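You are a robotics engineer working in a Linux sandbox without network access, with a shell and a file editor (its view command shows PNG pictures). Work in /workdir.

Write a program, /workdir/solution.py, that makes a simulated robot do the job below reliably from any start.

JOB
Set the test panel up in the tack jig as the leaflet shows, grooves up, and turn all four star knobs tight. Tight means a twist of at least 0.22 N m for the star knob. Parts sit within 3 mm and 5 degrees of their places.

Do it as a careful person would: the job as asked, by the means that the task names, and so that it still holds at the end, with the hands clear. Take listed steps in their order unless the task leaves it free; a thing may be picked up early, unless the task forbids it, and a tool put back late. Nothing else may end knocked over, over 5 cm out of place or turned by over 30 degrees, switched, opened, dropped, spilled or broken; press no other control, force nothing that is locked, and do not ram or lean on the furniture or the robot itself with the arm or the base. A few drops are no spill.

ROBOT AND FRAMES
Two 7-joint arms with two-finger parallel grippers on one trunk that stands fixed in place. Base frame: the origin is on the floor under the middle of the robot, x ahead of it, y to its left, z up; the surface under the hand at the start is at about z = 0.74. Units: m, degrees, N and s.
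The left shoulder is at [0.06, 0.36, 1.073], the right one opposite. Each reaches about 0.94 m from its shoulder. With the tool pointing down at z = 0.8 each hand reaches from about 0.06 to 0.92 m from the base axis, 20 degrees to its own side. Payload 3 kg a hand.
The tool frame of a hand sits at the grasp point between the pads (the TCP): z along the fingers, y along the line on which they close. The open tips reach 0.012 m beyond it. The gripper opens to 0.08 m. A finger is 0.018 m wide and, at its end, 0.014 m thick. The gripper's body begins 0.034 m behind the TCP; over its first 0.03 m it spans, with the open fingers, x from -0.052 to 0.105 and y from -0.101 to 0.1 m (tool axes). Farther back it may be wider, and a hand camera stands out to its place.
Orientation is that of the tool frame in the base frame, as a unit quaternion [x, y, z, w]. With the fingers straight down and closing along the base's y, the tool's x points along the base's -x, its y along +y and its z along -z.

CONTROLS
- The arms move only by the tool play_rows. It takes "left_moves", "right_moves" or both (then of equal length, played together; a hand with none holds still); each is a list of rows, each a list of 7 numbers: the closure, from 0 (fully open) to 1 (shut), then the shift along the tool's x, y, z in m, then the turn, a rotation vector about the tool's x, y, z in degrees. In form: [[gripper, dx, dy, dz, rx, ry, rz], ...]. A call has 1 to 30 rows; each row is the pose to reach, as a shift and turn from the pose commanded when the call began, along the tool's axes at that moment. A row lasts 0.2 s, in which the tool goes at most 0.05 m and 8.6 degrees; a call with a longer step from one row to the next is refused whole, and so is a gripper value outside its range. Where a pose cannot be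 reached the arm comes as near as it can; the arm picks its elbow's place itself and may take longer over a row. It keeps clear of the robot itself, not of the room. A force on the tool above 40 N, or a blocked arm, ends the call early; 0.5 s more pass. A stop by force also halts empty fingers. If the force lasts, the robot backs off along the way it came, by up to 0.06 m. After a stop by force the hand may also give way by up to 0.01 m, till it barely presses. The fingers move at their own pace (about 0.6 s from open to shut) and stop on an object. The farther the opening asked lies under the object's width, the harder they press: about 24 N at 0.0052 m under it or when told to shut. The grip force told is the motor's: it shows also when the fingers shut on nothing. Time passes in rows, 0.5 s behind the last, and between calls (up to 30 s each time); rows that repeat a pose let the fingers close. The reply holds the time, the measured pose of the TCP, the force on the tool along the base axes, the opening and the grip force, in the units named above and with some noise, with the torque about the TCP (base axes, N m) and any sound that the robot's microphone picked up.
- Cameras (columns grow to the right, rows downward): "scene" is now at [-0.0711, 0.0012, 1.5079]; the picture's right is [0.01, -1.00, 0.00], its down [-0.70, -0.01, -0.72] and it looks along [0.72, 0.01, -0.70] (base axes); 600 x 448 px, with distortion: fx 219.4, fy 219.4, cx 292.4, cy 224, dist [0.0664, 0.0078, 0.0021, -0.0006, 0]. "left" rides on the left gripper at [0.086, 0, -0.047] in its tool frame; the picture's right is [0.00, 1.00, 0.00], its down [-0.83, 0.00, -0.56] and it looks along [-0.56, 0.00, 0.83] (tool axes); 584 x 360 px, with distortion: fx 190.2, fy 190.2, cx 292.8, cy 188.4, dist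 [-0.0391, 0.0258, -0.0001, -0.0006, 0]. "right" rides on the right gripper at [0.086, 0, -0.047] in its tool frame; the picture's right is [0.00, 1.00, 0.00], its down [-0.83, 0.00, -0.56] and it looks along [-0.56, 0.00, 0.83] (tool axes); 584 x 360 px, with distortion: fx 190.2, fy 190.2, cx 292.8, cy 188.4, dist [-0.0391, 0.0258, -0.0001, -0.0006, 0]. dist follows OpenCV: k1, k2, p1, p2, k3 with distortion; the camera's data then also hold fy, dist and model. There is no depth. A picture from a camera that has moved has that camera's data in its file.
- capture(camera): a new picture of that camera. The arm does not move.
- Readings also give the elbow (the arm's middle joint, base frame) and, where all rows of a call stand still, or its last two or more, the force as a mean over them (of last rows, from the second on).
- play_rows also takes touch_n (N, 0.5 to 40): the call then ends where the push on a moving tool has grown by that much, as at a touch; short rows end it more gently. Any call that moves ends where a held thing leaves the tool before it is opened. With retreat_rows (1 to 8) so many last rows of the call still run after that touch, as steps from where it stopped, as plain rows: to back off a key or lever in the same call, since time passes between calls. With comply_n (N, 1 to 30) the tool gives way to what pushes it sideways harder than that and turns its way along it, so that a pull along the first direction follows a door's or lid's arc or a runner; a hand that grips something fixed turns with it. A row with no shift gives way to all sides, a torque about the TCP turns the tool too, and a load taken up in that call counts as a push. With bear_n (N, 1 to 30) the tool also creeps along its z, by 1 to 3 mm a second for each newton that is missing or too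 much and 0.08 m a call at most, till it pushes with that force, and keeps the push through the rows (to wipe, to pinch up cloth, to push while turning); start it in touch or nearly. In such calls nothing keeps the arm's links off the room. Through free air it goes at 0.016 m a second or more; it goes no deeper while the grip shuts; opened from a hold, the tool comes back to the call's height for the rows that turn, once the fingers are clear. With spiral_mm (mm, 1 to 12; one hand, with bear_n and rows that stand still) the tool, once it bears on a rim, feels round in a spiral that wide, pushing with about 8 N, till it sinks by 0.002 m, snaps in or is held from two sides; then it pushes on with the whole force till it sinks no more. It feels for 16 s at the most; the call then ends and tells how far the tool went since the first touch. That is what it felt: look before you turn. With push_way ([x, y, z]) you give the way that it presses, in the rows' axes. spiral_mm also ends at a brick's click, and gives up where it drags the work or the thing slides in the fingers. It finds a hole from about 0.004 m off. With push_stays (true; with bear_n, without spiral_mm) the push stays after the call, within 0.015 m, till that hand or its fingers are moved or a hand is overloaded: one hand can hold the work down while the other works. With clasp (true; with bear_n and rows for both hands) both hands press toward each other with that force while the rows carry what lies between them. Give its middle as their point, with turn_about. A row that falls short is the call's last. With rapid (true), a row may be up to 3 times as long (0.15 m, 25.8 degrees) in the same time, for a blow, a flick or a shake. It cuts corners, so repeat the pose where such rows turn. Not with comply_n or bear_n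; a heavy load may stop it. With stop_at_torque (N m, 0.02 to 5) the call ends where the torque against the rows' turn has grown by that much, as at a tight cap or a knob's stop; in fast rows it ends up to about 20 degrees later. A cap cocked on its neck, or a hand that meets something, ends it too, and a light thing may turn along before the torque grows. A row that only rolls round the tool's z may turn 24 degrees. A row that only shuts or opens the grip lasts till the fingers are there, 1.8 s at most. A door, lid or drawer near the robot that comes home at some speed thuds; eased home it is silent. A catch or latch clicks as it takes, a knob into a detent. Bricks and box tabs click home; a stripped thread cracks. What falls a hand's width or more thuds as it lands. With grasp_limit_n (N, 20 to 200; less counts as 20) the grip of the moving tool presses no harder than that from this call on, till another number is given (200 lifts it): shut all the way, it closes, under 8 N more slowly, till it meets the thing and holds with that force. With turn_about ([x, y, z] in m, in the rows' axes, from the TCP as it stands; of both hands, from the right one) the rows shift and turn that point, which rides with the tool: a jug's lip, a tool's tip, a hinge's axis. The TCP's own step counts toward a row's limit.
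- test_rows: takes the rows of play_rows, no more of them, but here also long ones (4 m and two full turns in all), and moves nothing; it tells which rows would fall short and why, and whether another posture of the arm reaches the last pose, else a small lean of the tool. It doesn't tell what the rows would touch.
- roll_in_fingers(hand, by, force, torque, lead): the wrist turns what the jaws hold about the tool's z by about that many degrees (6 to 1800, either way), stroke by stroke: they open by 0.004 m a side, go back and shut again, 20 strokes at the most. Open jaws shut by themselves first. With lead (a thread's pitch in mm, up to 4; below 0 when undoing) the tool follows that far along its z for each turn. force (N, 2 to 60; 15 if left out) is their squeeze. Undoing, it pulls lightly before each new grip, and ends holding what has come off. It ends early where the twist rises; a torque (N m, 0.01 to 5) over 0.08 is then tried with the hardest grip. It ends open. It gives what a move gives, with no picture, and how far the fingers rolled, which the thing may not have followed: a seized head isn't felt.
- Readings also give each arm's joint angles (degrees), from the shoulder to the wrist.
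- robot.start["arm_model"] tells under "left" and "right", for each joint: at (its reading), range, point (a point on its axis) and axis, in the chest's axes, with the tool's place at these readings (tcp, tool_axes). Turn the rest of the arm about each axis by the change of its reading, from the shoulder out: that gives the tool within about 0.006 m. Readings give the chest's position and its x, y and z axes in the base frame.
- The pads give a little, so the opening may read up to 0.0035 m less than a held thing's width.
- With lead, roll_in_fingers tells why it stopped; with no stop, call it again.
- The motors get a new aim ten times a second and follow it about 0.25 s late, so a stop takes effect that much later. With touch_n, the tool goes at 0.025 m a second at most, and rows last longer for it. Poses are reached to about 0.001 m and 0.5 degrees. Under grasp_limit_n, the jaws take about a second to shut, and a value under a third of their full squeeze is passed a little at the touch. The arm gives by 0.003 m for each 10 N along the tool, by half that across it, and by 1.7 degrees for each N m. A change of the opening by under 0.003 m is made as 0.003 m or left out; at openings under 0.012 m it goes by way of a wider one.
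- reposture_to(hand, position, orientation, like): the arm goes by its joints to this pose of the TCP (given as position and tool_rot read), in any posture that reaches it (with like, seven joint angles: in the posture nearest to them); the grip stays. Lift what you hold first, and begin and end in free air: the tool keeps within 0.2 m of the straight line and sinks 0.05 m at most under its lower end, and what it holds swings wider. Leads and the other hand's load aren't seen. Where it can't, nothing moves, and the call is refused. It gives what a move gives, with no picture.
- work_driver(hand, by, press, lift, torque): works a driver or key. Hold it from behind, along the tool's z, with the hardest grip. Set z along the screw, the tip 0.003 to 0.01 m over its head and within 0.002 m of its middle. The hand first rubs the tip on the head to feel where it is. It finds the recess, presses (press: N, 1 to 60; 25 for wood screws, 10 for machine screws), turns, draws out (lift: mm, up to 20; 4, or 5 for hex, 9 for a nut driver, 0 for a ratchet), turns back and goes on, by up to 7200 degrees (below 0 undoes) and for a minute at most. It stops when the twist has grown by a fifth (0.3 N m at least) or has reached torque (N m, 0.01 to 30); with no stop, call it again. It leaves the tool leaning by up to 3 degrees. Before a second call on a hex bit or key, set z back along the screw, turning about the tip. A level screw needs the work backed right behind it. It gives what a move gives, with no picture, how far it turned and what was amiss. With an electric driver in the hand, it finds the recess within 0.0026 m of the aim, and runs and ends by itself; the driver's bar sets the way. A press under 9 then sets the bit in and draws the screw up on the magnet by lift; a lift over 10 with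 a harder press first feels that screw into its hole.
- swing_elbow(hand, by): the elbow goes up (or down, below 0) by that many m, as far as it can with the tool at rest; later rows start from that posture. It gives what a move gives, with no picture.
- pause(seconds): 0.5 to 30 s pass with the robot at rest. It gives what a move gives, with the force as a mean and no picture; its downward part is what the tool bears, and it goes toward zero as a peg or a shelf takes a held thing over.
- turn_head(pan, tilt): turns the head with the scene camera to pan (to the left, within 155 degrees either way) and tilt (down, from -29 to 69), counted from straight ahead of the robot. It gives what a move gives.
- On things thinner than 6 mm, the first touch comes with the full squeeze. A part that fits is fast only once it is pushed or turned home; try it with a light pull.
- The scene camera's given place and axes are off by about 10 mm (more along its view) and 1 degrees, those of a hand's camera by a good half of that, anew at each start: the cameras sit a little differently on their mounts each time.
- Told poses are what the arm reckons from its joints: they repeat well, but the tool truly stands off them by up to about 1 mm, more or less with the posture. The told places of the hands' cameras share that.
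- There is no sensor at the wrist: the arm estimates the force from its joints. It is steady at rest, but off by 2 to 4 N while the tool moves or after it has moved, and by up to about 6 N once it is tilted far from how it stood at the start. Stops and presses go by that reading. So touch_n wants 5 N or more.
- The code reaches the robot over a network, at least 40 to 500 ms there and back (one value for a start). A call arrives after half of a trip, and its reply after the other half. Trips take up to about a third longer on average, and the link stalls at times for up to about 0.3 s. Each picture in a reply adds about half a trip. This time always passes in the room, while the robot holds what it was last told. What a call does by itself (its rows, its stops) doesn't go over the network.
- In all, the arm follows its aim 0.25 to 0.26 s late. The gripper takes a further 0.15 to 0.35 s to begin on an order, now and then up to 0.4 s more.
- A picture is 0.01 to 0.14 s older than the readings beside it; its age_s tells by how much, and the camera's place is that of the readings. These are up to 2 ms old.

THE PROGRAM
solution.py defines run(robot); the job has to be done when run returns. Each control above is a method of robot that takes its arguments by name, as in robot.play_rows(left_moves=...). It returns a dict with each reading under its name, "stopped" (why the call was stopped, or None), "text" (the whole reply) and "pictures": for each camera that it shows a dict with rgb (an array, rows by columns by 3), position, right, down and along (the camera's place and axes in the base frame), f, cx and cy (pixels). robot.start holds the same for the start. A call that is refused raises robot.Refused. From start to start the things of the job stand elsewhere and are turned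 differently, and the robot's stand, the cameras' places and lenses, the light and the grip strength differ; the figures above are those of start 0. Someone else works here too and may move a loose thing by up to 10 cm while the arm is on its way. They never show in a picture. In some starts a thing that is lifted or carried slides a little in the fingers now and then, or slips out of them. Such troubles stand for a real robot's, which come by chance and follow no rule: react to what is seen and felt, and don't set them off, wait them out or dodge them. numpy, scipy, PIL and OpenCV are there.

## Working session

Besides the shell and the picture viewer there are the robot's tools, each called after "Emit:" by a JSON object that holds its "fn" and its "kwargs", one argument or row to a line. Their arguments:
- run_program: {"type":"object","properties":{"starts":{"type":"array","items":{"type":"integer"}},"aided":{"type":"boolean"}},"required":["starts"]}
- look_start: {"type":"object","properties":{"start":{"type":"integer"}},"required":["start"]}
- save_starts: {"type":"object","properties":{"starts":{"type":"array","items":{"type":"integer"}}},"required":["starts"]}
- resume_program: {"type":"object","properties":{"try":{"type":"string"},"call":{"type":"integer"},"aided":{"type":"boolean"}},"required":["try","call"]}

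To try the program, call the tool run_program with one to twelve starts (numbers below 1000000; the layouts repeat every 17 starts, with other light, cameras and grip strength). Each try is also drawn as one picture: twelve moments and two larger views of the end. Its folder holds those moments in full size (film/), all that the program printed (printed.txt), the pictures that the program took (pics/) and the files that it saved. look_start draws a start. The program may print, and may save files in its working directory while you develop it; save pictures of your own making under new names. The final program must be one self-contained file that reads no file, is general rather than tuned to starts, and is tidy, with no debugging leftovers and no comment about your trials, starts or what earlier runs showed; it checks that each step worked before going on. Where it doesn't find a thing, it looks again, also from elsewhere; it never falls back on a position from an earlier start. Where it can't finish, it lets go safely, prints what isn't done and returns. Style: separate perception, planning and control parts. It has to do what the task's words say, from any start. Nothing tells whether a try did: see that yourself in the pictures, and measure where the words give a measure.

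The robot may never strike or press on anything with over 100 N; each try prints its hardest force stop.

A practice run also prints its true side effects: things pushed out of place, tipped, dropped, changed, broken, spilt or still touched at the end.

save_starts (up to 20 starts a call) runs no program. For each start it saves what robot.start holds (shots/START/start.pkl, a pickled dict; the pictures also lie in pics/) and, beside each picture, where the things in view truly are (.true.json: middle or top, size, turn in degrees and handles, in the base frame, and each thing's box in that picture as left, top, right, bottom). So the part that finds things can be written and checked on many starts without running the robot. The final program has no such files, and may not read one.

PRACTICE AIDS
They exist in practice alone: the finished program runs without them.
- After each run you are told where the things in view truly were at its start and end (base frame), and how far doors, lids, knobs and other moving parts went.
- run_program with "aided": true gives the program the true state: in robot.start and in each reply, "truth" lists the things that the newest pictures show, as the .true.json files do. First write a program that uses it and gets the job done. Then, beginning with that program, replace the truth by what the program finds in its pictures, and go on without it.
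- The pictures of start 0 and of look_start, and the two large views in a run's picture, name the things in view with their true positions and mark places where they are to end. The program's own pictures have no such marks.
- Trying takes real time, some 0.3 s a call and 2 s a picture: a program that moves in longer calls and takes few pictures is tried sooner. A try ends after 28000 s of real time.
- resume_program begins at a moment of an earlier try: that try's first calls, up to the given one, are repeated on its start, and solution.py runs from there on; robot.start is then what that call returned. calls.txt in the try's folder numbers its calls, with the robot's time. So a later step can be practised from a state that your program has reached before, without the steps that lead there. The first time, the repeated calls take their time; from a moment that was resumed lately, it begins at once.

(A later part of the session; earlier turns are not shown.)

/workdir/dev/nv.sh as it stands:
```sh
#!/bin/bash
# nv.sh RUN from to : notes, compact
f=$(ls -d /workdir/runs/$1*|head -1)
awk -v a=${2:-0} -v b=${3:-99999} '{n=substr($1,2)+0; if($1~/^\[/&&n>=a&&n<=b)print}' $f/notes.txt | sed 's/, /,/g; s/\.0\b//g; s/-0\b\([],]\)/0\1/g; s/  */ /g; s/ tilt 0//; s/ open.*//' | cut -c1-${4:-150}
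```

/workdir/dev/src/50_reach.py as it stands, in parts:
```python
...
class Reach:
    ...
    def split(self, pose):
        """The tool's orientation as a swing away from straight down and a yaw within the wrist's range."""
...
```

```bash
cd /workdir/dev; cat src/40_finding.py src/47_held.py
```

```text
# ======================================================================
# Perception: finding the jig and the parts
# ======================================================================

@dataclass(eq=False)
class Thing:
    """A part at a pose, how well pictures showed it there, and whether that was from close by and several sides."""
    kind: Kind
    pose: Pose
    score: float = 0.0
    sure: bool = False

    @property
    def body(self):
        return self.kind.model, self.pose

    @property
    def centre(self):
        return self.pose(self.kind.middle)

    @property
    def is_upright(self):
        return self.pose.tilt < 3

    def distance_to(self, pose):
        """How far the part would have to move at any point to be at this pose, or at one that looks the same."""
        corners = self.kind.model.corners
        return min(np.linalg.norm((self.pose @ symmetry)(corners) - pose(corners), axis=1).max() for symmetry in self.kind.symmetries)


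class TopView:
    """Several pictures laid over each other as one map of a level plane."""

    CELL = 0.0025

    def __init__(self, views, low, high):
        self.views = views
        xs, ys = (np.arange(low[k], high[k], self.CELL) for k in (0, 1))
        self.cells = np.stack(np.meshgrid(xs, ys, indexing="ij"), -1)

    def layer(self, colour, z):
        """The share of this colour in each cell at height z; near and steep views count most, unseen cells are 0.4."""
        points = np.dstack([self.cells, np.full(self.cells.shape[:2], z)]).astype(np.float32)
        total, weight = 0.4e-4, 1e-4
        for view in self.views:
            way = view.pose.p - points
            fineness = ramp(way[..., 2] / np.linalg.norm(way, axis=-1) ** 3, 1.5, 40)
            share, clear = np.moveaxis(view.sample(view.project(points), np.dstack([view.colours[colour], view.clear])), -1, 0)
            total, weight = total + fineness * clear * share, weight + fineness * clear
        return (total / weight).astype(np.float32)

    def table_outline(self, z):
        """The convex outline of the table top."""
        mask = cv2.morphologyEx((self.layer("table", z) > 0.6).astype(np.uint8), cv2.MORPH_OPEN, np.ones((7, 7)))
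        _, labels, stats, _ = cv2.connectedComponentsWithStats(mask)
        large = np.isin(labels, 1 + np.flatnonzero(stats[1:, 4] > 0.2 * stats[1:, 4].max()))
        return cv2.convexHull(self.cells[large].astype(np.float32))

    def within(self, pose, half):
        return (np.abs((self.cells - pose.p[:2]) @ pose.R[:2, :2]) < half).all(-1)

    def rectangles(self, colour, z, half, yaws, count, taken=(), least=0.3):
        """The best level poses for a rectangle of this colour and half size, clear of the taken things."""
        share = self.layer(colour, z)
        for thing in taken:
            share[self.within(thing.pose, thing.kind.half + 0.002)] = 0
        reach = int((np.hypot(*half) + 0.012) / self.CELL)
        grid = np.stack(np.meshgrid(*[np.arange(-reach, reach + 1) * self.CELL] * 2, indexing="ij"), -1)
        best, best_yaw = np.full(share.shape, -1.0), np.zeros(share.shape)
        for yaw in yaws:
            beyond = (np.abs(grid @ turn(UP, yaw)[:2, :2]) - half).max(-1)
            inside, ring = ramp(beyond, 0.001, -0.001), ramp(np.abs(beyond - 0.006), 0.005, 0.003)
            score = cv2.filter2D(share, -1, (inside / inside.sum() - ring / ring.sum()).astype(np.float32))
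            best_yaw[score > best] = yaw
            best = np.maximum(best, score)
        found = []
        while len(found) < count and best.max() > least:
            cell = np.unravel_index(best.argmax(), best.shape)
            found.append(Pose.flat(*self.cells[cell], z, best_yaw[cell]))
            best[self.within(found[-1], np.array(half) * 1.4 + 0.004)] = -1
        return found


def nudged(pose, v):
    """The pose shifted by v[0:3] and turned about the vertical by v[3] radians."""
    return Pose(pose.p + v[:3], turn(UP, np.degrees(v[3])) @ pose.R)


def jig_edges(model, facing_upper, facing_lower):
    fittings = np.isin(model.tags, ("frame", "rail", "hole"))
    return (model.upper[:, 2] > 0.99) & (fittings | ((model.tags == "plate") & (facing_lower < 0)))


JIG_POLARITY = np.where(JIG.model.tags == "plate", 0, 1)


def find_jig(views, table_z):
    """The rough pose of the jig: the dark rectangle of its plate."""
    z = table_z + PLATE_THICKNESS
    top = TopView(views, (0.35, -0.5), (1.1, 0.5))
    found = top.rectangles(JIG.colour, z, (0.110, 0.140), np.arange(-45, 46, 3), 1, least=0.35)
    return found[0] if found else None


def calibrate(views, jig):
    """Fit the jig's pose and the camera's mounting error to pictures from several sides; None if they don't agree."""
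    camera, x = views[0].camera, np.zeros(10)
    for reach in (12, 12, 9, 7, 5, 4, 3, 2, 2):
        sets = [EdgeSet(view, JIG.model, nudged(jig, x), choose=jig_edges).search(reach, JIG_POLARITY) for view in views]

        def misfit(v):
            return np.concatenate([e.misfit(nudged(jig, v), e.view.told @ Pose.twist(v[4:])) for e in sets])

        spread = [0.05, 0.05, 0.01, 0.2] + [0.01] * 3 + [0.02] * 3
        x, _ = robust_fit(misfit, np.concatenate([e.weight for e in sets]), x, spread, max(reach / 4, 0.5))
        camera.error = x[4:]
    return nudged(jig, x) if np.concatenate([e.matched() for e in sets]).mean() > 0.8 else None


def top_edges(model, facing_upper, facing_lower):
    return model.upper[:, 2] > 0.6


def telling_edges(kind, pose, view, others):
    """Bright metal mirrors the table in its sides, so only its top shows well; other parts show by their outline."""
    if kind.colour == "metal":
        return EdgeSet(view, kind.model, pose, others, top_edges)
    return EdgeSet(view, kind.model, pose, others, rim_only=True)


def fit_upright(kind, pose, views, others=(), by_colour=True):
    """Slide and turn an upright part till its edges meet those in the pictures, at first perhaps by its colour."""
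    x = np.zeros(4)
    views = [v for v in views if v.frames(pose(kind.model.cloud)).mean() > 0.3]
    for reach in ((9, 5, 3, 2) if by_colour else (6, 4, 3, 2)) if views else ():
        sets = [telling_edges(kind, nudged(pose, x), view, others) for view in views]
        sets = [e.search_colour(reach, kind.colour) if by_colour and reach > 3 else e.search(reach) for e in sets]
        x, _ = robust_fit(lambda v: np.concatenate([e.misfit(nudged(pose, v)) for e in sets]),
                          np.concatenate([e.weight for e in sets]), x, (0.01, 0.01, 1e-5, 0.2), max(reach / 4, 0.5), 2)
    pose = nudged(pose, x)
    return Thing(kind, pose, likeness(kind, pose, views, others))


def top_points(kind, pose):
    points, normals = kind.model.skin
    ups = normals @ pose.R[2]
    return pose(points[ups > ups.max() - 0.2])


def likeness(kind, pose, views, others=()):
    """From 0 to 1: how well the pictures show this part at this pose, by its colour and its edges."""
    tops = top_points(kind, pose)
    fills, edges = [], []
    for view in views:
        seen = view.shows(tops, [(kind.model, pose), *others])
        if seen.mean() > 0.25:
            fills.append(view.sample(view.project(tops[seen]), view.colours[kind.colour]))
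            e = telling_edges(kind, pose, view, others).search(2.5, floor=3.0)
            edges.append(e.weight * np.exp(-0.5 * (e.offset / 0.9) ** 2))
    if not edges or not len(np.concatenate(edges)):
        return 0.0
    return float(ramp(np.concatenate(fills).mean(), 0.2, 0.8) * np.concatenate(edges).mean())


def refit(kind, pose, views, others):
    """An upright part that should be about at this pose, as the pictures show it."""
    return max((fit_upright(kind, pose, views, others, by_colour) for by_colour in (True, False)), key=lambda fit: fit.score)


def is_in_sight(thing, views, others):
    """Whether at least two pictures show most of the thing's top from close by."""
    tops = top_points(thing.kind, thing.pose)
    return sum((view.shows(tops, [thing.body, *others]) & (np.linalg.norm(tops - view.pose.p, axis=1) < 0.3)).mean() > 0.6
               for view in views) >= 2


def is_gone(thing, view, others):
    """Whether the picture plainly shows bare table where the thing should be."""
    tops = top_points(thing.kind, thing.pose)
    seen = view.shows(tops, [thing.body, *others]) & (np.linalg.norm(tops - view.pose.p, axis=1) < 0.35)
    return seen.mean() > 0.5 and view.sample(view.project(tops[seen]), view.colours["table"]).mean() > 0.45


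def guesses(kind, top, table_z, count, taken):
    """Rough poses at which the map shows something like this part's top."""
    half, height, foot = kind.half, kind.height, table_z
    yaws = np.arange(0, 180, 3 if kind.is_long else 15)
    if kind in (MIDDLE, SILL):
        half, height = (0.024, 0.080), 0.027
    elif kind is KNOB:
        half, yaws = (0.015, 0.015), (0,)
    elif kind is PIN:
        half, yaws, foot = (0.009, 0.009), (0,), table_z + RACK_FLOOR
    return [pose.raised(-height) for pose in top.rectangles(kind.colour, foot + height, half, yaws, count, taken, 0.2)]


def best_fit(kinds, guess, views, others):
    """The likeliest part near a rough pose, among these kinds and the turns that look alike from afar."""
    fits = []
    for kind in kinds:
        plank = kind in (MIDDLE, SILL)
        for angle, step in itertools.product({SILL: (0, 180), TAB: (0, 90), KNOB: (0, 20, 40)}.get(kind, (0,)),
                                             (-0.006, 0, 0.006) if plank else (0,)):
            fits.append(fit_upright(kind, guess @ Pose.flat(step, 0, 0, angle), views, others, by_colour=not plank))
    return max(fits, key=lambda thing: thing.score)


def overlap(a, b):
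    return (a.kind.model.distance(a.pose.inv()(b.pose(b.kind.model.cloud))) < -0.003).any()


def stands_alone(thing, views, known):
    """From 0 to 1: whether there is table top round the part, and its looks aren't just those of a known thing."""
    (a, b), steps = thing.kind.half + 0.010, np.linspace(-1, 1, 12)
    ring = thing.pose([point for t in steps for s in SIGNS for point in ((s * a, t * b, 0), (t * a, s * b, 0))])
    tops = top_points(thing.kind, thing.pose)[::3]
    grey = [other.body for other in known if other.kind.colour in ("metal", "black", "dark")]
    around, fresh = [], []
    for view in views:
        spots = ring[view.shows(ring, [thing.body, *(other.body for other in known)])]
        around += list(view.sample(view.project(spots), view.colours["table"] + view.colours["yellow"]))
        behind = view.ground(view.project(tops), thing.pose.p[2])
        if view.shows(tops).mean() > 0.5:
            fresh.append(view.shows(behind, grey).mean())
    return float(ramp(np.mean(around or [1]), 0.3, 0.6) * ramp(max(fresh, default=0), 0.2, 0.6))


def find_parts(top, table_z, wanted, known=(), least=0.35):
    """Upright parts on the table: up to wanted[kind] of each kind, apart from the known things."""
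    found = []
    for group in ((CLAMP, BACKING), (MIDDLE, SILL), (KNOB, TAB, PIN), (RACK,)):
        taken, fits = [*known, *found], []
        others = [thing.body for thing in taken]
        for kinds in [group] if SILL in group else [(kind,) for kind in group]:
            count = sum(wanted.get(kind, 0) for kind in kinds)
            apart = [thing for thing in taken if {thing.kind, kinds[0]} != {PIN, RACK}]
            for guess in guesses(kinds[0], top, table_z, count + 5, apart) if count else ():
                near = sorted(top.views, key=lambda view: np.linalg.norm(view.pose.p - guess.p))[:4]
                if stands_alone(Thing(kinds[0], guess), near, apart) > 0.2:
                    fits.append(best_fit(kinds, guess, near, others))
                    fits[-1].score *= stands_alone(fits[-1], near, apart)
        for thing in sorted(fits, key=lambda thing: -thing.score):
            room = sum(other.kind is thing.kind for other in found) < wanted.get(thing.kind, 0)
            clash = any(overlap(other, thing) for other in (*known, *found) if {thing.kind, other.kind} != {PIN, RACK})
            if room and thing.score > least and not clash:
                found.append(thing)
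    return found


def fit_jig(jig, view, others):
    """The jig's pose as this one picture shows it, which takes out the arm's own error at this place."""
    x = np.zeros(4)
    for reach in (5, 3, 2):
        edges = EdgeSet(view, JIG.model, nudged(jig, x), others, jig_edges).search(reach, JIG_POLARITY)
        x, _ = robust_fit(lambda v: edges.misfit(nudged(jig, v)), 0.3 * edges.weight, x,
                          (0.001, 0.001, 0.0003, 0.01), max(reach / 4, 0.5), 2)
    return nudged(jig, x)
# ======================================================================
# Perception: a part between the pads (its pose is in the tool's frame)
# ======================================================================

LEAST_SLIDE = 0.002


def slide_ways(view):
    """In the tool's frame: the way down along the pads, the way across them and the level way along them."""
    down = unit((-UP @ view.tool.R) * (1, 0, 1))
    return np.array([down, (0, 1, 0), np.cross(down, (0, 1, 0))])


def side_edges(model, facing_upper, facing_lower):
    return top_edges(model, facing_upper, facing_lower) & (np.abs(model.tangents[:, 1]) >= 0.9)


def end_edges(model, facing_upper, facing_lower):
    return top_edges(model, facing_upper, facing_lower) & (np.abs(model.tangents[:, 1]) < 0.9)


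def held_edges(kind, pose, view, others, reach):
    """The edges found along the sides and at the end of a long part's top; copper's end shows best by its colour."""
    sides, end = (EdgeSet(view, kind.model, pose, others, choose) for choose in (side_edges, end_edges))
    return sides.search(reach, floor=2.0), end.search_colour(reach, kind.colour) if kind is BACKING else end.search(reach, floor=2.0)


def end_shows(thing, view, others):
    """Whether the end of a long part is where it should be, as far as the picture takes it in."""
    _, end = held_edges(thing.kind, thing.pose, view, others, 7)
    return len(end.index) < 4 or end.weight.mean() > 0.65


def fit_held(kind, held, view, others, slide, along, swing):
    """Slide and swing a long part from this guess till its edges meet those in the picture: (merit, pose, slide)."""
    ways, start, x = slide_ways(view), np.array([slide * MM, 0, along * MM, np.radians(swing), 0]), np.zeros(5)

    def moved(v):
        v = v + start
        return Pose(v[:3] @ ways, Rotation.from_rotvec(v[3] * ways[1] + v[4] * ways[0]).as_matrix()) @ held

    spread = (0.0015 if slide else 0.0005, 0.0008, 0.003, 0.05 if swing else 0.003, 0.008)
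    for reach in (6, 4, 3, 2):
        sets = held_edges(kind, view.tool @ moved(x), view, others, reach)
        x, _ = robust_fit(lambda v: np.concatenate([e.misfit(view.tool @ moved(v)) for e in sets]),
                          0.3 * np.concatenate([e.weight for e in sets]), x, spread, max(reach / 4, 0.5), 2)
    sides, end = (e.weight @ np.exp(-0.5 * (e.offset / 0.8) ** 2) / (len(e.index) + 1)
                  for e in held_edges(kind, view.tool @ moved(x), view, others, 2.5))
    merit = 0.7 * sides + 0.3 * end - 0.06 * (slide != 0) - 0.08 * (swing != 0) - 0.015 * abs(x[2] / MM + along)
    return merit, moved(x), x[0] + start[0]


def find_held(kind, held, view, known, table_z):
    """The pose of a part that may have slid down between the pads; a slide smaller than one picture can tell is left out."""
    ways = slide_ways(view)
    if kind.is_long and (view.tool @ held).tilt < 20:
        starts = [(0, along, 0) for along in (0, -2, 2)] + [(slide, 0, 0) for slide in (3, 6, 9, 12)]
        starts += [(slide, 0, swing) for slide in (0, 4) for swing in (-6, 6)]
        others = [thing.body for thing in known]
        merit, seen, slide = max((fit_held(kind, held, view, others, *start) for start in starts), key=lambda fit: fit[0])
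        note('  slide', M(slide), round(merit, 2))
    else:
        moves = MM * np.array(list(itertools.product(np.arange(-2, 14, 0.5), (-0.8, -0.4, 0, 0.4, 0.8), [0])))
        R = np.tile(view.tool.R @ held.R, (len(moves), 1, 1))
        merit, most = Evidence(view, kind, known, table_z).support(R, view.tool(held.p + moves @ ways), 1.5, 96)
        slide = moves[(merit / (most.mean() + 1) - 5 * np.minimum(np.abs(moves).sum(1), 0.008)).argmax(), 0]
        note('  slide', M(slide))
        seen = held.shifted(ways[0] * slide)
    return seen.shifted(-ways[0] * slide * (slide < LEAST_SLIDE))
```

```bash
cd /workdir/dev; ./nv.sh 031_start56 0 330 170
```

```text
[40] FIT the far backing bar left 0.5 [0,0.7,15.9] lean 10 t=74
[43] sight 0.64 [-0.6,-0.1,0] [0,0,0.1] true [0.8,0.3,0] yaw -0
[50] DROP backing bar [603.9,165.9,784.6] 0
[51] SETBACK the backing bar slipped out of the fingers
[59] search backing bar [604.9,166.1,776.5] at [599.4,192.9,747] 0 0.5 true [0.6,0.1,0] yaw 0.6
[59] FIT the far backing bar left 0.5 [0,0.7,15.9] lean 10 t=126
[62] sight 0.8 [-0.2,-0.1,0] [0,0,-0.1] true [0.8,0,0] yaw 0.7
[68] DROP backing bar [613.9,96.1,787.7] 0
[69] SETBACK the backing bar slipped out of the fingers
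[77] review star knob 0.71 [-1.6,-1.6,0] [0,0,-0.7]
[77] search backing bar [613.7,95.6,778.8] at [608.2,116.3,747] 0 0.54 true [0.8,-0.3,0] yaw -0.4
[77] FIT the far backing bar left 0.8 [0,0.7,15.9] lean 10 t=172
[79] sight 0.72 [-0.3,0.2,0] [0,0,-0.1] true [0.5,0,0] yaw -0.4
[85] DROP backing bar [694.7,82.6,815.4] 0
[86] SETBACK the backing bar slipped out of the fingers
[94] search backing bar [695.6,82.5,807.4] at [694.2,94.8,782] 0 0.56 true [0.8,0.2,0] yaw 0.1
[94] FIT the far backing bar left 0.5 [0,1.1,16.5] lean 16 t=220
[97] sight 0.92 [0.3,0.2,0] [0,0,0] true [0.8,0.6,0] yaw 0.1
[103] slide -0.1 0.85
[103] held [-0.2,0.9,-0.1] [0,0,0] true [1.2,0.1,0.6] yaw -0.1
[105] lower [0.2,-0.5,1.9] [ 0.9 1.3 -0.8]
[108] sits the far backing bar 1 0.86 [0.3,-0.1,0] [0,0,0.1] true [0,2,2.5] yaw 0 tilt 2
[108] FIT the near backing bar left 3.4 [0,11.6,17] lean 22 t=256
[111] sight 0.76 [-0.6,-0.4,0] [0,0,0.2] true [0.1,0.9,0] yaw -0.5
[118] slide 0.1 0.81
[118] held [-0.3,0.8,-0.1] [0,0,0.1] true [1,0.4,0] yaw 0.2 tilt 1
[120] lower [0.7,0.1,0.2] [ 0.2 0.2 -1.6]
[123] sits the near backing bar 1 0.93 [-0.3,0.4,0] [0,0,0.1] true [0,0,-0.5] yaw 0
[123] FIT the far left run-off tab left 0.2 [0.6,0,35.4] lean 10 t=286
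[125] sight 0.84 [1.5,0.8,0] [0,0,0.1] true [1.7,0,0] yaw -0.2
[131] slide 1
[131] held [0,0,0] [0,0,0] true [2.7,0,0.3] yaw 0.1 tilt 1
[133] lower [-0.1,0,-0.4] [-2.4 2.1 5.3]
[136] sits the far left run-off tab 1 0.84 [0.2,-0.6,0] [0,0,-0.2] true [0,0,-0.5] yaw 0
[136] FIT the near left run-off tab left 1.3 [1.2,0,36.4] lean 20 t=314
[138] sight 0.72 [0.9,0.7,0] [0,0,0.3] true [2,-0.7,0] yaw -0.1
[145] slide 2
[145] held [-0.7,0,1.9] [0,0,0] true [-0.7,0.9,2.9] yaw 0.2 tilt 1
[147] lower [0.9,-0.5,-2] [4.3 1.6 1.9]
[150] sits the near left run-off tab 1 0.74 [0.3,1.1,0] [0,0,0] true [0,0,-0.5] yaw 0
[150] FIT the far right run-off tab right 0.1 [0.6,0,35.4] lean 10 t=345
[153] sight 0.92 [0.2,-0.3,0] [0,0,0.1] true [0.2,-0.4,0] yaw -0.4
[159] DROP run-off tab [709.8,-216.3,838] 0
[160] SETBACK the run-off tab slipped out of the fingers
[168] review clamp bar 0.94 [-0.1,-0.4,0] [0,0,0]
[168] review run-off tab 0.74 [-0.4,0.3,0] [0,0,0.6]
[168] review stop pin 0.62 [-0.1,-0.4,0] [0,0,-1.7]
[168] review star knob 0.69 [-0.2,-0.4,0] [0,0,0.2]
[168] review stop pin 0.6 [-0.1,-0.3,0] [0,0,3.8]
[168] review stop pin 0.53 [0,-0.4,0] [0,0,-6.3]
[168] review stop pin 0.67 [0.2,-0.4,0] [0,0,-4.5]
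[168] review pin rack 0.58 [-0.1,0,0] [0,0,0]
[168] search run-off tab [709.4,-214.7,820.8] at [696.4,-195.5,752.5] 90 0.49 true [0.6,-0.5,0.5] yaw -0.1 tilt 90
[168] search star knob [709.4,-214.7,820.8] at [688.1,-282.3,752.5] 0 0.38 true [-93.1,174.3,0.5] yaw -11.6
[176] review clamp bar 0.92 [0.2,0,0] [0,0,0]
[176] review run-off tab 0.78 [0,0.1,0] [0,0,-0.8]
[176] review stop pin 0.63 [0.2,0.2,0] [0,0,2.3]
[176] review star knob 0.71 [-0.1,0.3,0] [0,0,-1.1]
[176] review stop pin 0.62 [0.1,0.1,0] [0,0,4.6]
[176] review stop pin 0.54 [0.1,0.1,0] [0,0,2.6]
[176] review stop pin 0.56 [0.1,0.1,0] [0,0,2.9]
[176] review pin rack 0.55 [0,0.2,0] [0,0,0]
[176] closer star knob [688.1,-282.3,752.5] at [687.9,-282.3,752.5] 0 0.41 true [-92.9,174.3,0.5] yaw -12
[176] search star knob [709.4,-214.7,820.8] at [644.5,-141.6,757.5] 90 0.36 true [-49.5,33.6,-4.5] yaw 6.7
[184] review star knob 0.61 [1.3,1.1,0] [0,0,-0.3]
[184] review stop pin 0.65 [-0.2,-0.3,0] [0,0,-5.5]
[184] review stop pin 0.54 [-0.2,-0.1,0] [0,0,0.5]
[184] review stop pin 0.5 [-0.3,0.2,0] [0,0,2.8]
[184] review stop pin 0.58 [-0.2,-0.1,0] [0,0,1.9]
[184] closer star knob [644.5,-141.6,757.5] at [644.5,-141.6,757.5] 90 0.32 true [-49.5,33.6,-4.5] yaw 6.7
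[184] MOVE star knob left 1.5 [644.5,-141.6,757.5] tilt 90>53 lean 5>42 w 40 to [695.6,511.3,746.7] t=446
[194] slide 2
[194] held [-1.3,0,1.5] [0,0,0] true [-95.7,-611.2,-21.7] yaw 19.1
[195] set down -1.5
[205] review sill plank 0.77 [-0.1,-0.2,0] [0,0,-0.1]
[205] search star knob [691.4,502.5,754.5] at [691.4,502.5,754.5] 53 0.3 true [-96.4,-610.5,-1.5] yaw 19
[205] MOVE star knob left 1.2 [691.4,502.5,754.5] tilt 53>0 lean 23>-30 w 40 to [689.2,500,739.5] t=509
[213] slide 0.5
[213] held [0,0,0] [0,0,0] true [-93.5,-608.2,-11.6] yaw 19.3
[214] set down 1
[216] MOVE run-off tab right 4.3 [696.4,-195.5,752.5] tilt 90>90 lean -20>55 w 37 to [623,-384,757.4] t=538
[226] slide 9
[226] held [-7.4,0,5.1] [0,0,0] true [0.5,-0.1,9.7] yaw 75.3 tilt 90
[227] set down -9.1
[237] review run-off tab 0.81 [0.1,-0.4,0] [0,0,-0.1]
[237] review star knob 0.71 [0.4,-0.2,0] [0,0,0.3]
[237] review stop pin 0.55 [0.5,0,0] [0,0,-3.1]
[237] search run-off tab [613.8,-399.9,757.4] at [618.6,-403.1,754.5] 90 0.49 true [0.4,0.1,0.5] yaw -89.9 tilt 90
[237] MOVE run-off tab right 2.6 [618.6,-403.1,754.5] tilt 90>15 lean 40>-35 w 26 to [643.8,-400,743.4] t=590
[245] slide -1
[245] held [0,0,0] [0,0,0] true [0.4,-0.2,0.8] yaw -0 tilt 15
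[246] set down -0.4
[256] review run-off tab 0.78 [0,-0.1,0] [0,0,0.1]
[256] review star knob 0.72 [0.2,0,0] [0,0,-0.5]
[256] review stop pin 0.63 [0.2,0.4,0] [0,0,0.8]
[256] review stop pin 0.57 [0,0.1,0] [0,0,4]
[256] search run-off tab [643.4,-395.8,761.3] at [643,-402.5,758] 0 0.58 true [0,-0.5,0] yaw 0
[256] FIT the far right run-off tab right 0.1 [0.6,0,35.4] lean 10 t=641
[258] sight 0.75 [0.2,0,0] [0,0,0.5] true [-0.2,-0.5,0] yaw -0.5
[265] slide -1
[265] held [0,0,0] [0,0,0] true [0.1,0.1,0.8] yaw -0.3
[267] lower [0.3,-0.3,-0.4] [0.6 0.6 0.5]
[270] sits the far right run-off tab 1 0.8 [-0.8,-0.6,0] [0,0,-0.1] true [0,0,-0.5] yaw 0
[270] FIT the near right run-off tab right 0.1 [0.6,0,35.4] lean 10 t=673
[273] sight 0.79 [0.4,-0.1,0] [0,0,0.1] true [0.4,-0.3,0] yaw -0
[279] slide -0.5
[279] held [0,0,0] [0,0,0] true [0.4,-0.6,0.8] yaw 0
[281] lower [0.4,0,-0.4] [-0.3 1.1 5.3]
[284] sits the near right run-off tab 1 0.74 [0.7,0.4,0] [0,0,0] true [0,0,-0.5] yaw 0
[284] FIT the middle plank left 0.5 [0,0.8,15.9] lean 10 t=701
[287] sight 0.79 [-0.3,0.3,0] [0,0,0] true [1,0.6,0.5] yaw 0.3
[295] slide 1.9 0.61
[295] held [1.5,0.1,0.3] [0,0,0.2] true [1.7,-0.1,0.1] yaw 0.4 tilt 1
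[297] lower [0.3,-0.3,2.3] [-0.3 2.1 -0.8]
[298] firm [0.4,-0.6,2.3] [-1.5 3.5 10.5]
[301] sits the middle plank 1 0.53 [0.6,-0.8,0] [0,0,-0.6] true [-1,-1,2] yaw 0 tilt 2
[301] FIT the near sill plank left 0 [14,0.6,37.4] lean 10 t=739
[303] sight 0.75 [0.1,0,0] [0,0,0.1] true [0.6,0.5,0.5] yaw 0
[310] slide -0.5 0.71
[310] held [0,0.9,0] [0,0.1,0.2] true [1,0.7,0.4] yaw 0.4
[312] lower [-0.6,0,0.1] [-0.6 0.3 -2. ]
[314] slide [0.1,0.2,0] [-0.3 2. -2.1]
[317] sits the near sill plank 1 0.8 [1,0.5,0] [0,0,0] true [-1.5,0,0] yaw 0
[317] DRAG sill plank [882.2,333.8,739.5] [-59.3,-9,0] lean 24 t=770
[319] sight 0.82 [-0.4,0.5,0] [0,0,0] true [1.3,0.8,0.5] yaw 0.4
[324] dragged 0.86 [-3.7,0,0] [0,0,0.2]
[324] FIT the far sill plank left 1.6 [14,1.4,38.5] lean 22 t=785
[327] sight 0.74 [0.1,0.1,0] [0,0,0] true [0.9,0.2,0.5] yaw 0.2
```

```bash
cd /workdir/dev; cat > t_short.py <<'EOF'
import glob,re,collections,sys
rows=collections.defaultdict(list)
for f in sorted(glob.glob('/workdir/runs/0[23]*_start*/notes.txt')):
    cur=None; seq=[]
    for l in open(f):
        m=re.match(r'\[(\d+)\] FIT the (?:far |near )?(?:left |right )?(\S+)',l)
        if m: cur=m.group(2); seq=[]; sl=[]
        m=re.match(r'\[(\d+)\]\s+slide (-?[\d.]+)( [\d.]+)?$',l.strip())
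        if m and cur: sl.append(float(m.group(2)))
        m=re.match(r'\[(\d+)\]\s+(lower|firm|spiral) \[(.*?)\]',l)
        if m and cur: seq.append((m.group(2),float(m.group(3).split(',')[2])))
        m=re.match(r'\[(\d+)\]\s+sits .* (\d) ([\d.]+) \[(.*?)\] \[(.*?)\] true \[(.*?)\] yaw \S+ tilt (\d+)',l)
        if m and cur and seq:
            rows[cur].append((seq[-1][1],seq,sl[-1:],float(m.group(3)),m.group(6),m.group(7),f.split('/')[3],m.group(1))); cur=None
for k,v in rows.items():
    v.sort(key=lambda r:r[0]); import numpy as np
    s=np.array([r[0] for r in v]); print(k,len(v),np.percentile(s,[0,5,25,50,75,95,100]))
    for r in v:
        if k!='stop' and (r[0]>1.2 or r[0]<-2 or int(r[5])>0): print('   ',r[1:])
EOF
python t_short.py | cut -c1-220
```

```text
backing 44 [-1.3   -1.2   -0.6   -0.2    0.1    1.795  2.   ]
    ([('lower', 3.8), ('firm', 1.9)], [-0.1], 0.89, '0.0, 0.0, -0.5', '0', '031_start53', '67')
    ([('lower', 1.9)], [-0.1], 0.86, '0.0, 2.0, 2.5', '2', '031_start56', '108')
    ([('lower', 2.9), ('firm', 2.0)], [-0.1], 0.95, '0.0, 0.0, -0.5', '0', '024_start46', '66')
run-off 85 [-2.4  -1.   -0.5  -0.1   0.4   1.36  2.4 ]
    ([('lower', -2.4)], [13.5], 0.41, '-7.0, -0.0, -1.5', '104', '030_start50', '80')
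    ([('lower', 1.4)], [1.5], 0.87, '0.0, 0.0, -0.5', '0', '022_start40', '119')
    ([('lower', 1.6)], [-1.0], 0.85, '0.0, -0.0, -0.5', '0', '030_start48', '80')
    ([('lower', 3.4), ('firm', 2.2)], [-1.0], 0.68, '0.0, -1.0, -0.5', '0', '022_start27', '117')
    ([('lower', 4.2), ('firm', 2.2)], [-1.5], 0.85, '0.0, -0.0, -0.5', '0', '022_start40', '88')
    ([('lower', 3.3), ('firm', 2.4)], [0.5], 0.61, '0.0, -0.0, -0.5', '0', '030_start50', '149')
middle 22 [-1.3   -1.185 -0.6   -0.25   0.075  0.98   2.3  ]
    ([('lower', 2.3), ('firm', 2.3)], [1.9], 0.53, '-1.0, -1.0, 2.0', '2', '031_start56', '301')
sill 42 [-1.    -0.98  -0.4   -0.1    0.275  0.7    3.   ]
    ([('lower', 1.7)], [-0.9], 0.75, '-1.5, 0.0, 0.0', '0', '030_start48', '204')
    ([('lower', 3.5), ('firm', 3.0)], [-0.4], 0.27, '2.5, 1.0, 3.0', '8', '031_start56', '343')
stop 70 [-2.9  -2.51 -2.1  -1.7  -1.4  -0.8   0.  ]
clamp 31 [-1.2  -0.8  -0.35  0.1   0.3   0.75  1.1 ]
    ([('lower', 0.1)], [-0.2], 0.94, '0.5, 1.0, -0.0', '180', '029_start44', '832')
star 57 [-2.2  -1.02 -0.4   0.2   0.5   0.94  1.3 ]
    ([('lower', -2.2)], [-2.0], 0.72, '-135.5, -85.0, -85.0', '0', '024_start46', '727')
    ([('lower', 1.3)], [-0.5], 0.69, '123.5, -0.0, 1.0', '0', '030_start48', '375')
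```

```bash
cd /workdir/dev; cat src/45_search.py
```

```text
# ======================================================================
# Perception: a part that may lie any way
# ======================================================================

DIRECTIONS = 8


def edge_maps(view):
    """For each of some directions across an edge: per pixel, from 0 to 1, whether such an edge runs through it."""
    image = 20 * np.sqrt(view.smooth + 20)
    gx, gy = (cv2.Sobel(image, cv2.CV_32F, *order) / 8 for order in ((1, 0), (0, 1)))
    strengths, crests = [], []
    for angle in np.arange(DIRECTIONS) * np.pi / DIRECTIONS:
        cos, sin = float(np.cos(angle)), float(np.sin(angle))
        x, y = np.meshgrid(np.arange(-3, 4), np.arange(-3, 4))
        along = np.exp(-((x * cos + y * sin) / 0.6) ** 2 - ((y * cos - x * sin) / 2.2) ** 2)
        change = cv2.filter2D(gx * cos + gy * sin, -1, along / along.sum())
        grey = change.mean(2)
        strength = np.sqrt(grey ** 2 + 4 * ((change - grey[..., None]) ** 2).mean(2))
        beside = [cv2.warpAffine(strength, np.array([[1, 0, k * cos], [0, 1, k * sin]]), grey.shape[::-1]) for k in (1, -1, 3, -3)]
        crests.append(np.where(strength >= np.maximum(*beside[:2]), strength - np.minimum(*beside[2:]), 0))
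        strengths.append(strength)
    strengths = np.array(strengths)
    return (ramp(np.array(crests), 1.2, 6.0) * ramp(strengths / (strengths.max(0) + 1e-6), 0.7, 0.9)).astype(np.float32)


def widened(image, width):
    """Each value also counts nearby, fading out at about twice this many pixels."""
    result = grown = image
    for step in range(1, int(2 * width) + 1):
        grown = cv2.dilate(grown, cv2.getStructuringElement(cv2.MORPH_CROSS if step % 2 else cv2.MORPH_RECT, (3, 3)))
        result = np.maximum(result, grown * np.float32(np.exp(-0.5 * (step / width) ** 2)))
    return result


class Evidence:
    """What one picture shows of a kind of part, beyond the known things."""

    def __init__(self, view, kind, known, table_z):
        self.view, self.kind, self.eye = view, kind, view.pose
        h, w = view.rgb.shape[:2]
        pixels = np.stack(np.meshgrid(np.arange(0, w, 2), np.arange(0, h, 2)), -1) + 0.5
        ways = unit(view.lens.rays(pixels)) @ self.eye.R.T
        ranges = [(table_z - self.eye.p[2]) / np.minimum(ways[:, 2], -1e-3)]
        ranges += [thing.kind.model.ranges(thing.pose, self.eye.p, ways) for thing in known]
        alike = np.array([False] + [TINTS[thing.kind.colour] == TINTS[kind.colour] for thing in known])[np.argmin(ranges, axis=0)]
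        alike = cv2.resize(cv2.dilate(alike.reshape(pixels.shape[:2]).astype(np.float32), np.ones((3, 3))), (w, h))
        depth = cv2.resize(np.min(ranges, axis=0).reshape(pixels.shape[:2]).astype(np.float32), (w, h))
        self.depth = np.where(view.clear > 0.5, depth + 0.004, 0)
        self.fill = np.array([np.minimum(view.colours[kind.colour] - 0.5, 0.5 - 0.5 * alike), 2 * view.colours["brass"] - 0.7])
        self.explained = np.zeros((DIRECTIONS, h, w), np.float32)
        for thing in known:
            model = thing.kind.model
            _, spot, _ = self.trace(model.points[model.sharp][None], model.tangents[model.sharp][None], thing.pose.R[None], thing.pose.p[None])
            for shift in (-1, 0, 1):
                self.explained[(spot[0] + shift) % DIRECTIONS, spot[1], spot[2]] = 1
        self.explained = np.array([cv2.dilate(layer, cv2.getStructuringElement(cv2.MORPH_ELLIPSE, (7, 7))) for layer in self.explained])
        self.edges = edge_maps(view) * (1 - self.explained) * view.clear
        self.merits = {}

    def merit(self, width):
        """Per direction and pixel: what an edge of the part earns there, if it may be this many pixels off."""
        if width not in self.merits:
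            near = np.array([widened(layer, width) for layer in self.edges])
            chance = np.array([cv2.GaussianBlur(layer, (0, 0), 4 + 2 * width) for layer in near])
            self.merits[width] = near - 0.7 * chance - 0.2 * (1 - self.explained)
        return self.merits[width]

    def sees(self, points):
        """Which points, given in the camera's axes, are in plain sight, and their rows and columns."""
        u, v = np.moveaxis(np.rint(self.view.lens.project(points)).astype(np.int32), -1, 0)
        h, w = self.depth.shape
        u, v = np.clip(u, 0, w - 1), np.clip(v, 0, h - 1)
        seen = (points[..., 2] > 0.03) & ((points * points).sum(-1) < self.depth[v, u] ** 2)
        return seen, v[seen], u[seen]

    def trace(self, points, tangents, R, p):
        """For edge points at many poses: whose each visible one is, its direction and pixel, and its pixels per metre."""
        turns = (self.eye.R.T @ R).transpose(0, 2, 1)
        points, tangents = points @ turns + ((p - self.eye.p) @ self.eye.R)[:, None], tangents @ turns
        seen, rows, columns = self.sees(points)
        points, tangents = points[seen], tangents[seen]
        along = (tangents[:, :2] - points[:, :2] * (tangents[:, 2:] / points[:, 2:])) / points[:, 2:]
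        direction = np.rint(np.arctan2(along[:, 0], -along[:, 1]) * DIRECTIONS / np.pi).astype(int) % DIRECTIONS
        return np.nonzero(seen)[0], (direction, rows, columns), np.minimum(np.hypot(*along.T), 7) * self.view.lens.f[0]

    def support(self, R, p, width, count):
        """For many poses: the pixels of edge that speak for the part there, less those against, and the most there could be."""
        model = self.kind.model
        samples, lengths = model.aspects
        aspect = (np.einsum("nij,ni->nj", R, self.eye.p - p - R @ self.kind.middle) @ BEARINGS.T).argmax(1)
        index = samples[aspect, :count]
        owner, spot, size = self.trace(model.points[index], model.tangents[index], R, p)
        size *= lengths[aspect][owner] / count
        merit, most = np.bincount(owner, self.merit(width)[spot] * size, len(p)), np.bincount(owner, size, len(p))
        pick = np.linspace(0, len(model.skin[0]) - 1, count).astype(int)
        points, normals = (values[pick] for values in model.skin)
        on_top = R[:, 2] @ normals.T > (0.5 if self.kind.colour == "metal" else -0.5)
        owner, index = np.nonzero(on_top & model.skin_aspects[aspect][:, pick])
        seen, rows, columns = self.sees((np.einsum("nij,nj->ni", R[owner], points[index]) + p[owner] - self.eye.p) @ self.eye.R)
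        on_hub = (points[index[seen], 2] < 0.0119) & (self.kind is KNOB)
        fill = np.bincount(owner[seen], self.fill[on_hub.astype(int), rows, columns], len(p)) / (np.bincount(owner[seen], minlength=len(p)) + 1)
        return merit + 0.3 * fill * most, most

    def novelty(self, points):
        """How much that isn't explained shows about each point, and whether it is in sight."""
        edges = cv2.GaussianBlur(self.edges.max(0), (0, 0), 8)
        image = ramp(edges, 0.0, 0.12) + cv2.GaussianBlur(2 * np.maximum(self.fill[0], 0), (0, 0), 3)
        seen, rows, columns = self.sees((points - self.eye.p) @ self.eye.R)
        values = np.zeros(len(points))
        values[seen] = image[rows, columns]
        return values, seen


TINTS = {"metal": "grey", "dark": "grey", "black": "grey", "blue": "blue", "copper": "copper", "yellow": "yellow"}


class Terrain:
    """The height of the table and the known things on it."""

    CELL = 0.002

    def __init__(self, things, table_z):
        self.heights = np.full((750, 1000), table_z, np.float32)
        for thing in things:
            points = thing.pose(thing.kind.model.cloud)
            np.maximum.at(self.heights, self.cell(points), points[:, 2])
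        self.heights = cv2.erode(cv2.dilate(self.heights, np.ones((3, 3))), np.ones((4, 4)))

    def cell(self, points):
        return (np.clip(points[..., 0] / self.CELL, 0, 749).astype(int), np.clip((points[..., 1] + 1) / self.CELL, 0, 999).astype(int))

    def settle(self, kind, R, middles):
        """The positions at which the part touches down when it is let down in these orientations at these places."""
        cloud = kind.model.cloud
        cloud = np.vstack([cloud[:: len(cloud) // 150 + 1], kind.model.corners[:: len(kind.model.corners) // 50 + 1]])
        p = middles - R @ kind.middle
        points = cloud @ R.transpose(0, 2, 1) + p[:, None]
        return p + UP * (self.heights[self.cell(points)] - points[..., 2]).max(1)[:, None]


def total_support(evidences, R, p, width, count):
    merit = np.zeros(len(p))
    for start in range(0, len(p), 4000):
        part = slice(start, start + 4000)
        merit[part] = sum(evidence.support(R[part], p[part], width, count)[0] for evidence in evidences)
    return merit


def best_apart(kind, R, p, merit, count, size):
    """The indices of the best poses, with just one of those that nearly fill the same space."""
    axes = R[:, :, 1 if kind.is_long else 2] * kind.model.radius
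    keys = np.floor(np.column_stack([p + R @ kind.middle, axes]) / size).astype(int)
    order = np.argsort(-merit)[:count * 30]
    return order[np.sort(np.unique(keys[order], axis=0, return_index=True)[1])][:count]


def rough_poses(kind, evidences, terrain, area):
    """Scatter the part over the places where the pictures show something new, and breed the poses that fit best."""
    rng = np.random.default_rng(0)
    spots = np.column_stack([area, terrain.heights[terrain.cell(area)]])
    interest = np.zeros(len(spots))
    for height in (0.012, 0.025, 0.04) if kind.is_long else (0.012, 0.025):
        values, seen = np.sum([evidence.novelty(spots + UP * height) for evidence in evidences], axis=0)
        interest = np.maximum(interest, values / (seen + 0.7))
    chances = interest ** 5 + 1e-9
    count = 40000
    middles = spots[rng.choice(len(spots), count, p=chances / chances.sum())] + rng.normal(0, 0.003, (count, 3))
    rests = np.array([rest.R for rest in kind.rests])[rng.integers(len(kind.rests), size=count)]
    tilts = rng.normal(0, (0.15 if kind.is_long else 0.35, 0.35, 0), (count, 3)) * (rng.random((count, 1)) < 0.4)
    R = (Rotation.from_rotvec(UP * rng.uniform(0, 2 * np.pi, (count, 1))) * Rotation.from_rotvec(tilts)).as_matrix() @ rests
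    p = np.vstack([terrain.settle(kind, R[i:i + 4000], middles[i:i + 4000]) for i in range(0, count, 4000)])
    merit = total_support(evidences, R, p, 4, 32)
    for width, points, keep, size in ((4, 48, 300, 0.006), (4, 48, 200, 0.004), (2.5, 64, 120, 0.003), (2.5, 64, 80, 0.002),
                                      (1.5, 96, 50, 0.0015), (1.5, 96, 30, 0.001), (1.5, 160, 20, 0.0007)):
        best = np.repeat(best_apart(kind, R, p, merit, keep, 3 * size + 0.006), 6000 // keep // (points // 48))
        R, p = jiggled(kind, R[best], p[best], size * np.append(False, best[1:] == best[:-1]), terrain, rng)
        merit = total_support(evidences, R, p, width, points)
    return [Pose(p[i], R[i]) for i in best_apart(kind, R, p, merit, 4, 0.015)]


def jiggled(kind, R, p, sizes, terrain, rng):
    """The poses shifted and turned at random, so that the part's ends move by about these sizes, and set down again."""
    extent = np.ptp(kind.model.corners, axis=0) / 2
    sizes = sizes[:, None] * (rng.random((len(p), 6)) < 0.5) * rng.normal(size=(len(p), 6))
    middles = p + R @ kind.middle + np.einsum("nij,nj->ni", R, sizes[:, :3] * (1, 3 if kind.is_long else 1, 1))
    R = R @ Rotation.from_rotvec(sizes[:, 3:] / np.sqrt(extent @ extent - extent ** 2)).as_matrix()
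    return R, terrain.settle(kind, R, middles)


def fit_freely(kind, pose, views, others, reaches=(4, 3, 2, 2)):
    """Shift and turn a part in every way till its edges meet those in the pictures."""
    x, middle = np.zeros(6), Pose(kind.middle)

    def moved(v):
        return pose @ middle @ Pose.twist(v) @ middle.inv()

    for reach in reaches:
        sets = [EdgeSet(view, kind.model, moved(x), others).search(reach) for view in views]
        x, _ = robust_fit(lambda v: np.concatenate([e.misfit(moved(v)) for e in sets]),
                          np.concatenate([e.weight for e in sets]), x, [0.004] * 3 + [0.1] * 3, max(reach / 4, 0.5), 2)
    return moved(x)


def squared_up(kind, pose, terrain):
    """The pose put right if the part nearly lies flat on something, in one of its rests."""
    centre, corners = pose(kind.middle), pose(kind.model.corners)
    levels = np.unique(terrain.heights[terrain.cell(pose(kind.model.cloud))])
    options = [(0.0045, pose)]
    for rest, symmetry in itertools.product(kind.rests, kind.symmetries):
        up = pose.R @ (rest @ symmetry).R[2]
        if up[2] > 0.97:
            level = pose.turned(np.cross(up, UP), np.degrees(np.arccos(min(up[2], 1))), centre)
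            gaps = levels - level(kind.model.corners)[:, 2].min()
            level = level.raised(gaps[np.abs(gaps).argmin()])
            options.append((np.linalg.norm(level(kind.model.corners) - corners, axis=1).max(), level))
    return min(options, key=lambda option: option[0])[1]


def groove_contrast(pose, views, others):
    """How much more than a plain face a backing bar at this pose shows lengthwise streaks where its groove would be."""
    grid = np.stack(np.meshgrid(np.arange(-5, 5.1, 0.5), np.arange(-65, 66, 5), [15]), -1)[:, :, 0]
    points, contrasts = pose(grid * MM), []
    for view in views:
        to_eye = view.pose.p - points[:, 10]
        seen = view.shows(points.reshape(-1, 3), others).reshape(grid.shape[:2]).all(1)
        seen &= (unit(to_eye) @ pose.R[:, 2] > 0.3) & (np.linalg.norm(to_eye, axis=1) < 0.25)
        if seen.sum() > 5:
            red = np.log(view.sample(view.project(points[seen]))[..., 0] + 4)
            contrasts.append(np.abs(np.median(red[:, 4:] + red[:, :-4] - 2 * red[:, 2:-2], axis=0)).max() - 0.035)
    return max(contrasts, default=0.0)


def right_way_up(kind, pose, views, others):
    """A bar's outline is the same upside down: a clamp bar then counts as upright, and a backing bar is told by its groove."""
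    both = pose, pose.turned(pose.R[:, 1], 180, pose(kind.middle))
    if kind is BACKING:
        return max(both, key=lambda pose: groove_contrast(pose, views, others) + 0.003 * pose.R[2, 2])
    return min(both, key=lambda pose: pose.tilt) if kind is CLAMP else pose


def find_lying(kind, views, known, table_z, area, hints=()):
    """The likeliest pose of a part over these spots, however it lies; the hints are poses that it may well be at."""
    evidences = [Evidence(view, kind, known, table_z) for view in views]
    terrain, middle = Terrain(known, table_z), Pose(kind.middle)
    others = [thing.body for thing in known]
    poses = rough_poses(kind, evidences, terrain, area)
    for axis, angle in (((0, 1, 0), 90), ((0, 1, 0), 180), ((0, 1, 0), 270), ((1, 0, 0), 180), (UP, 90), (UP, 180)):
        poses.append(poses[0] @ middle @ Pose(R=turn(axis, angle)) @ middle.inv())
    poses = [fit_freely(kind, pose, views, others) for pose in (*poses, *hints)]
    R, p = np.array([pose.R for pose in poses]), np.array([pose.p for pose in poses])
    merit, most = np.sum([evidence.support(R, p, 1.0, 160) for evidence in evidences], axis=0)
    best = merit.argmax()
    found = Thing(kind, right_way_up(kind, poses[best], views, others), merit[best] / (most[best] + 100))
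    found.pose = next((hint for hint in hints if found.distance_to(hint) < 0.003), None) or squared_up(kind, found.pose, terrain)
    return found


def identify(kind, views, known, table_z, area, hints):
    """The likeliest part of this kind over these spots; it scores higher if the search for upright parts finds the same."""
    top = TopView(views, area.min(0) - kind.half.max(), area.max(0) + kind.half.max())
    standing = find_parts(top, table_z, {kind: 1}, known)
    if kind is PIN:
        standing = [pin for pin in standing if any(other.kind is RACK and overlap(other, pin) for other in known)]
    found = find_lying(kind, views, known, table_z, area, [thing.pose for thing in standing] + hints)
    found.score += 0.08 * any(found.distance_to(thing.pose) < 0.003 for thing in standing)
    return found


def find_seated(kind, views, others, places):
    """A part that plainly sits at one of these places in the jig, or None. Only a plank can sit level some way off it."""
    fits = [(best_fit((kind,), place, views, others), place) for place in places if is_in_sight(Thing(kind, place), views, others)]
    fits = [fit for fit, place in fits if fit.score > 0.45 and fit.distance_to(place) < (0.02 if kind in (MIDDLE, SILL) else 0.0035)]
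    return max(fits, key=lambda fit: fit.score, default=None)
```

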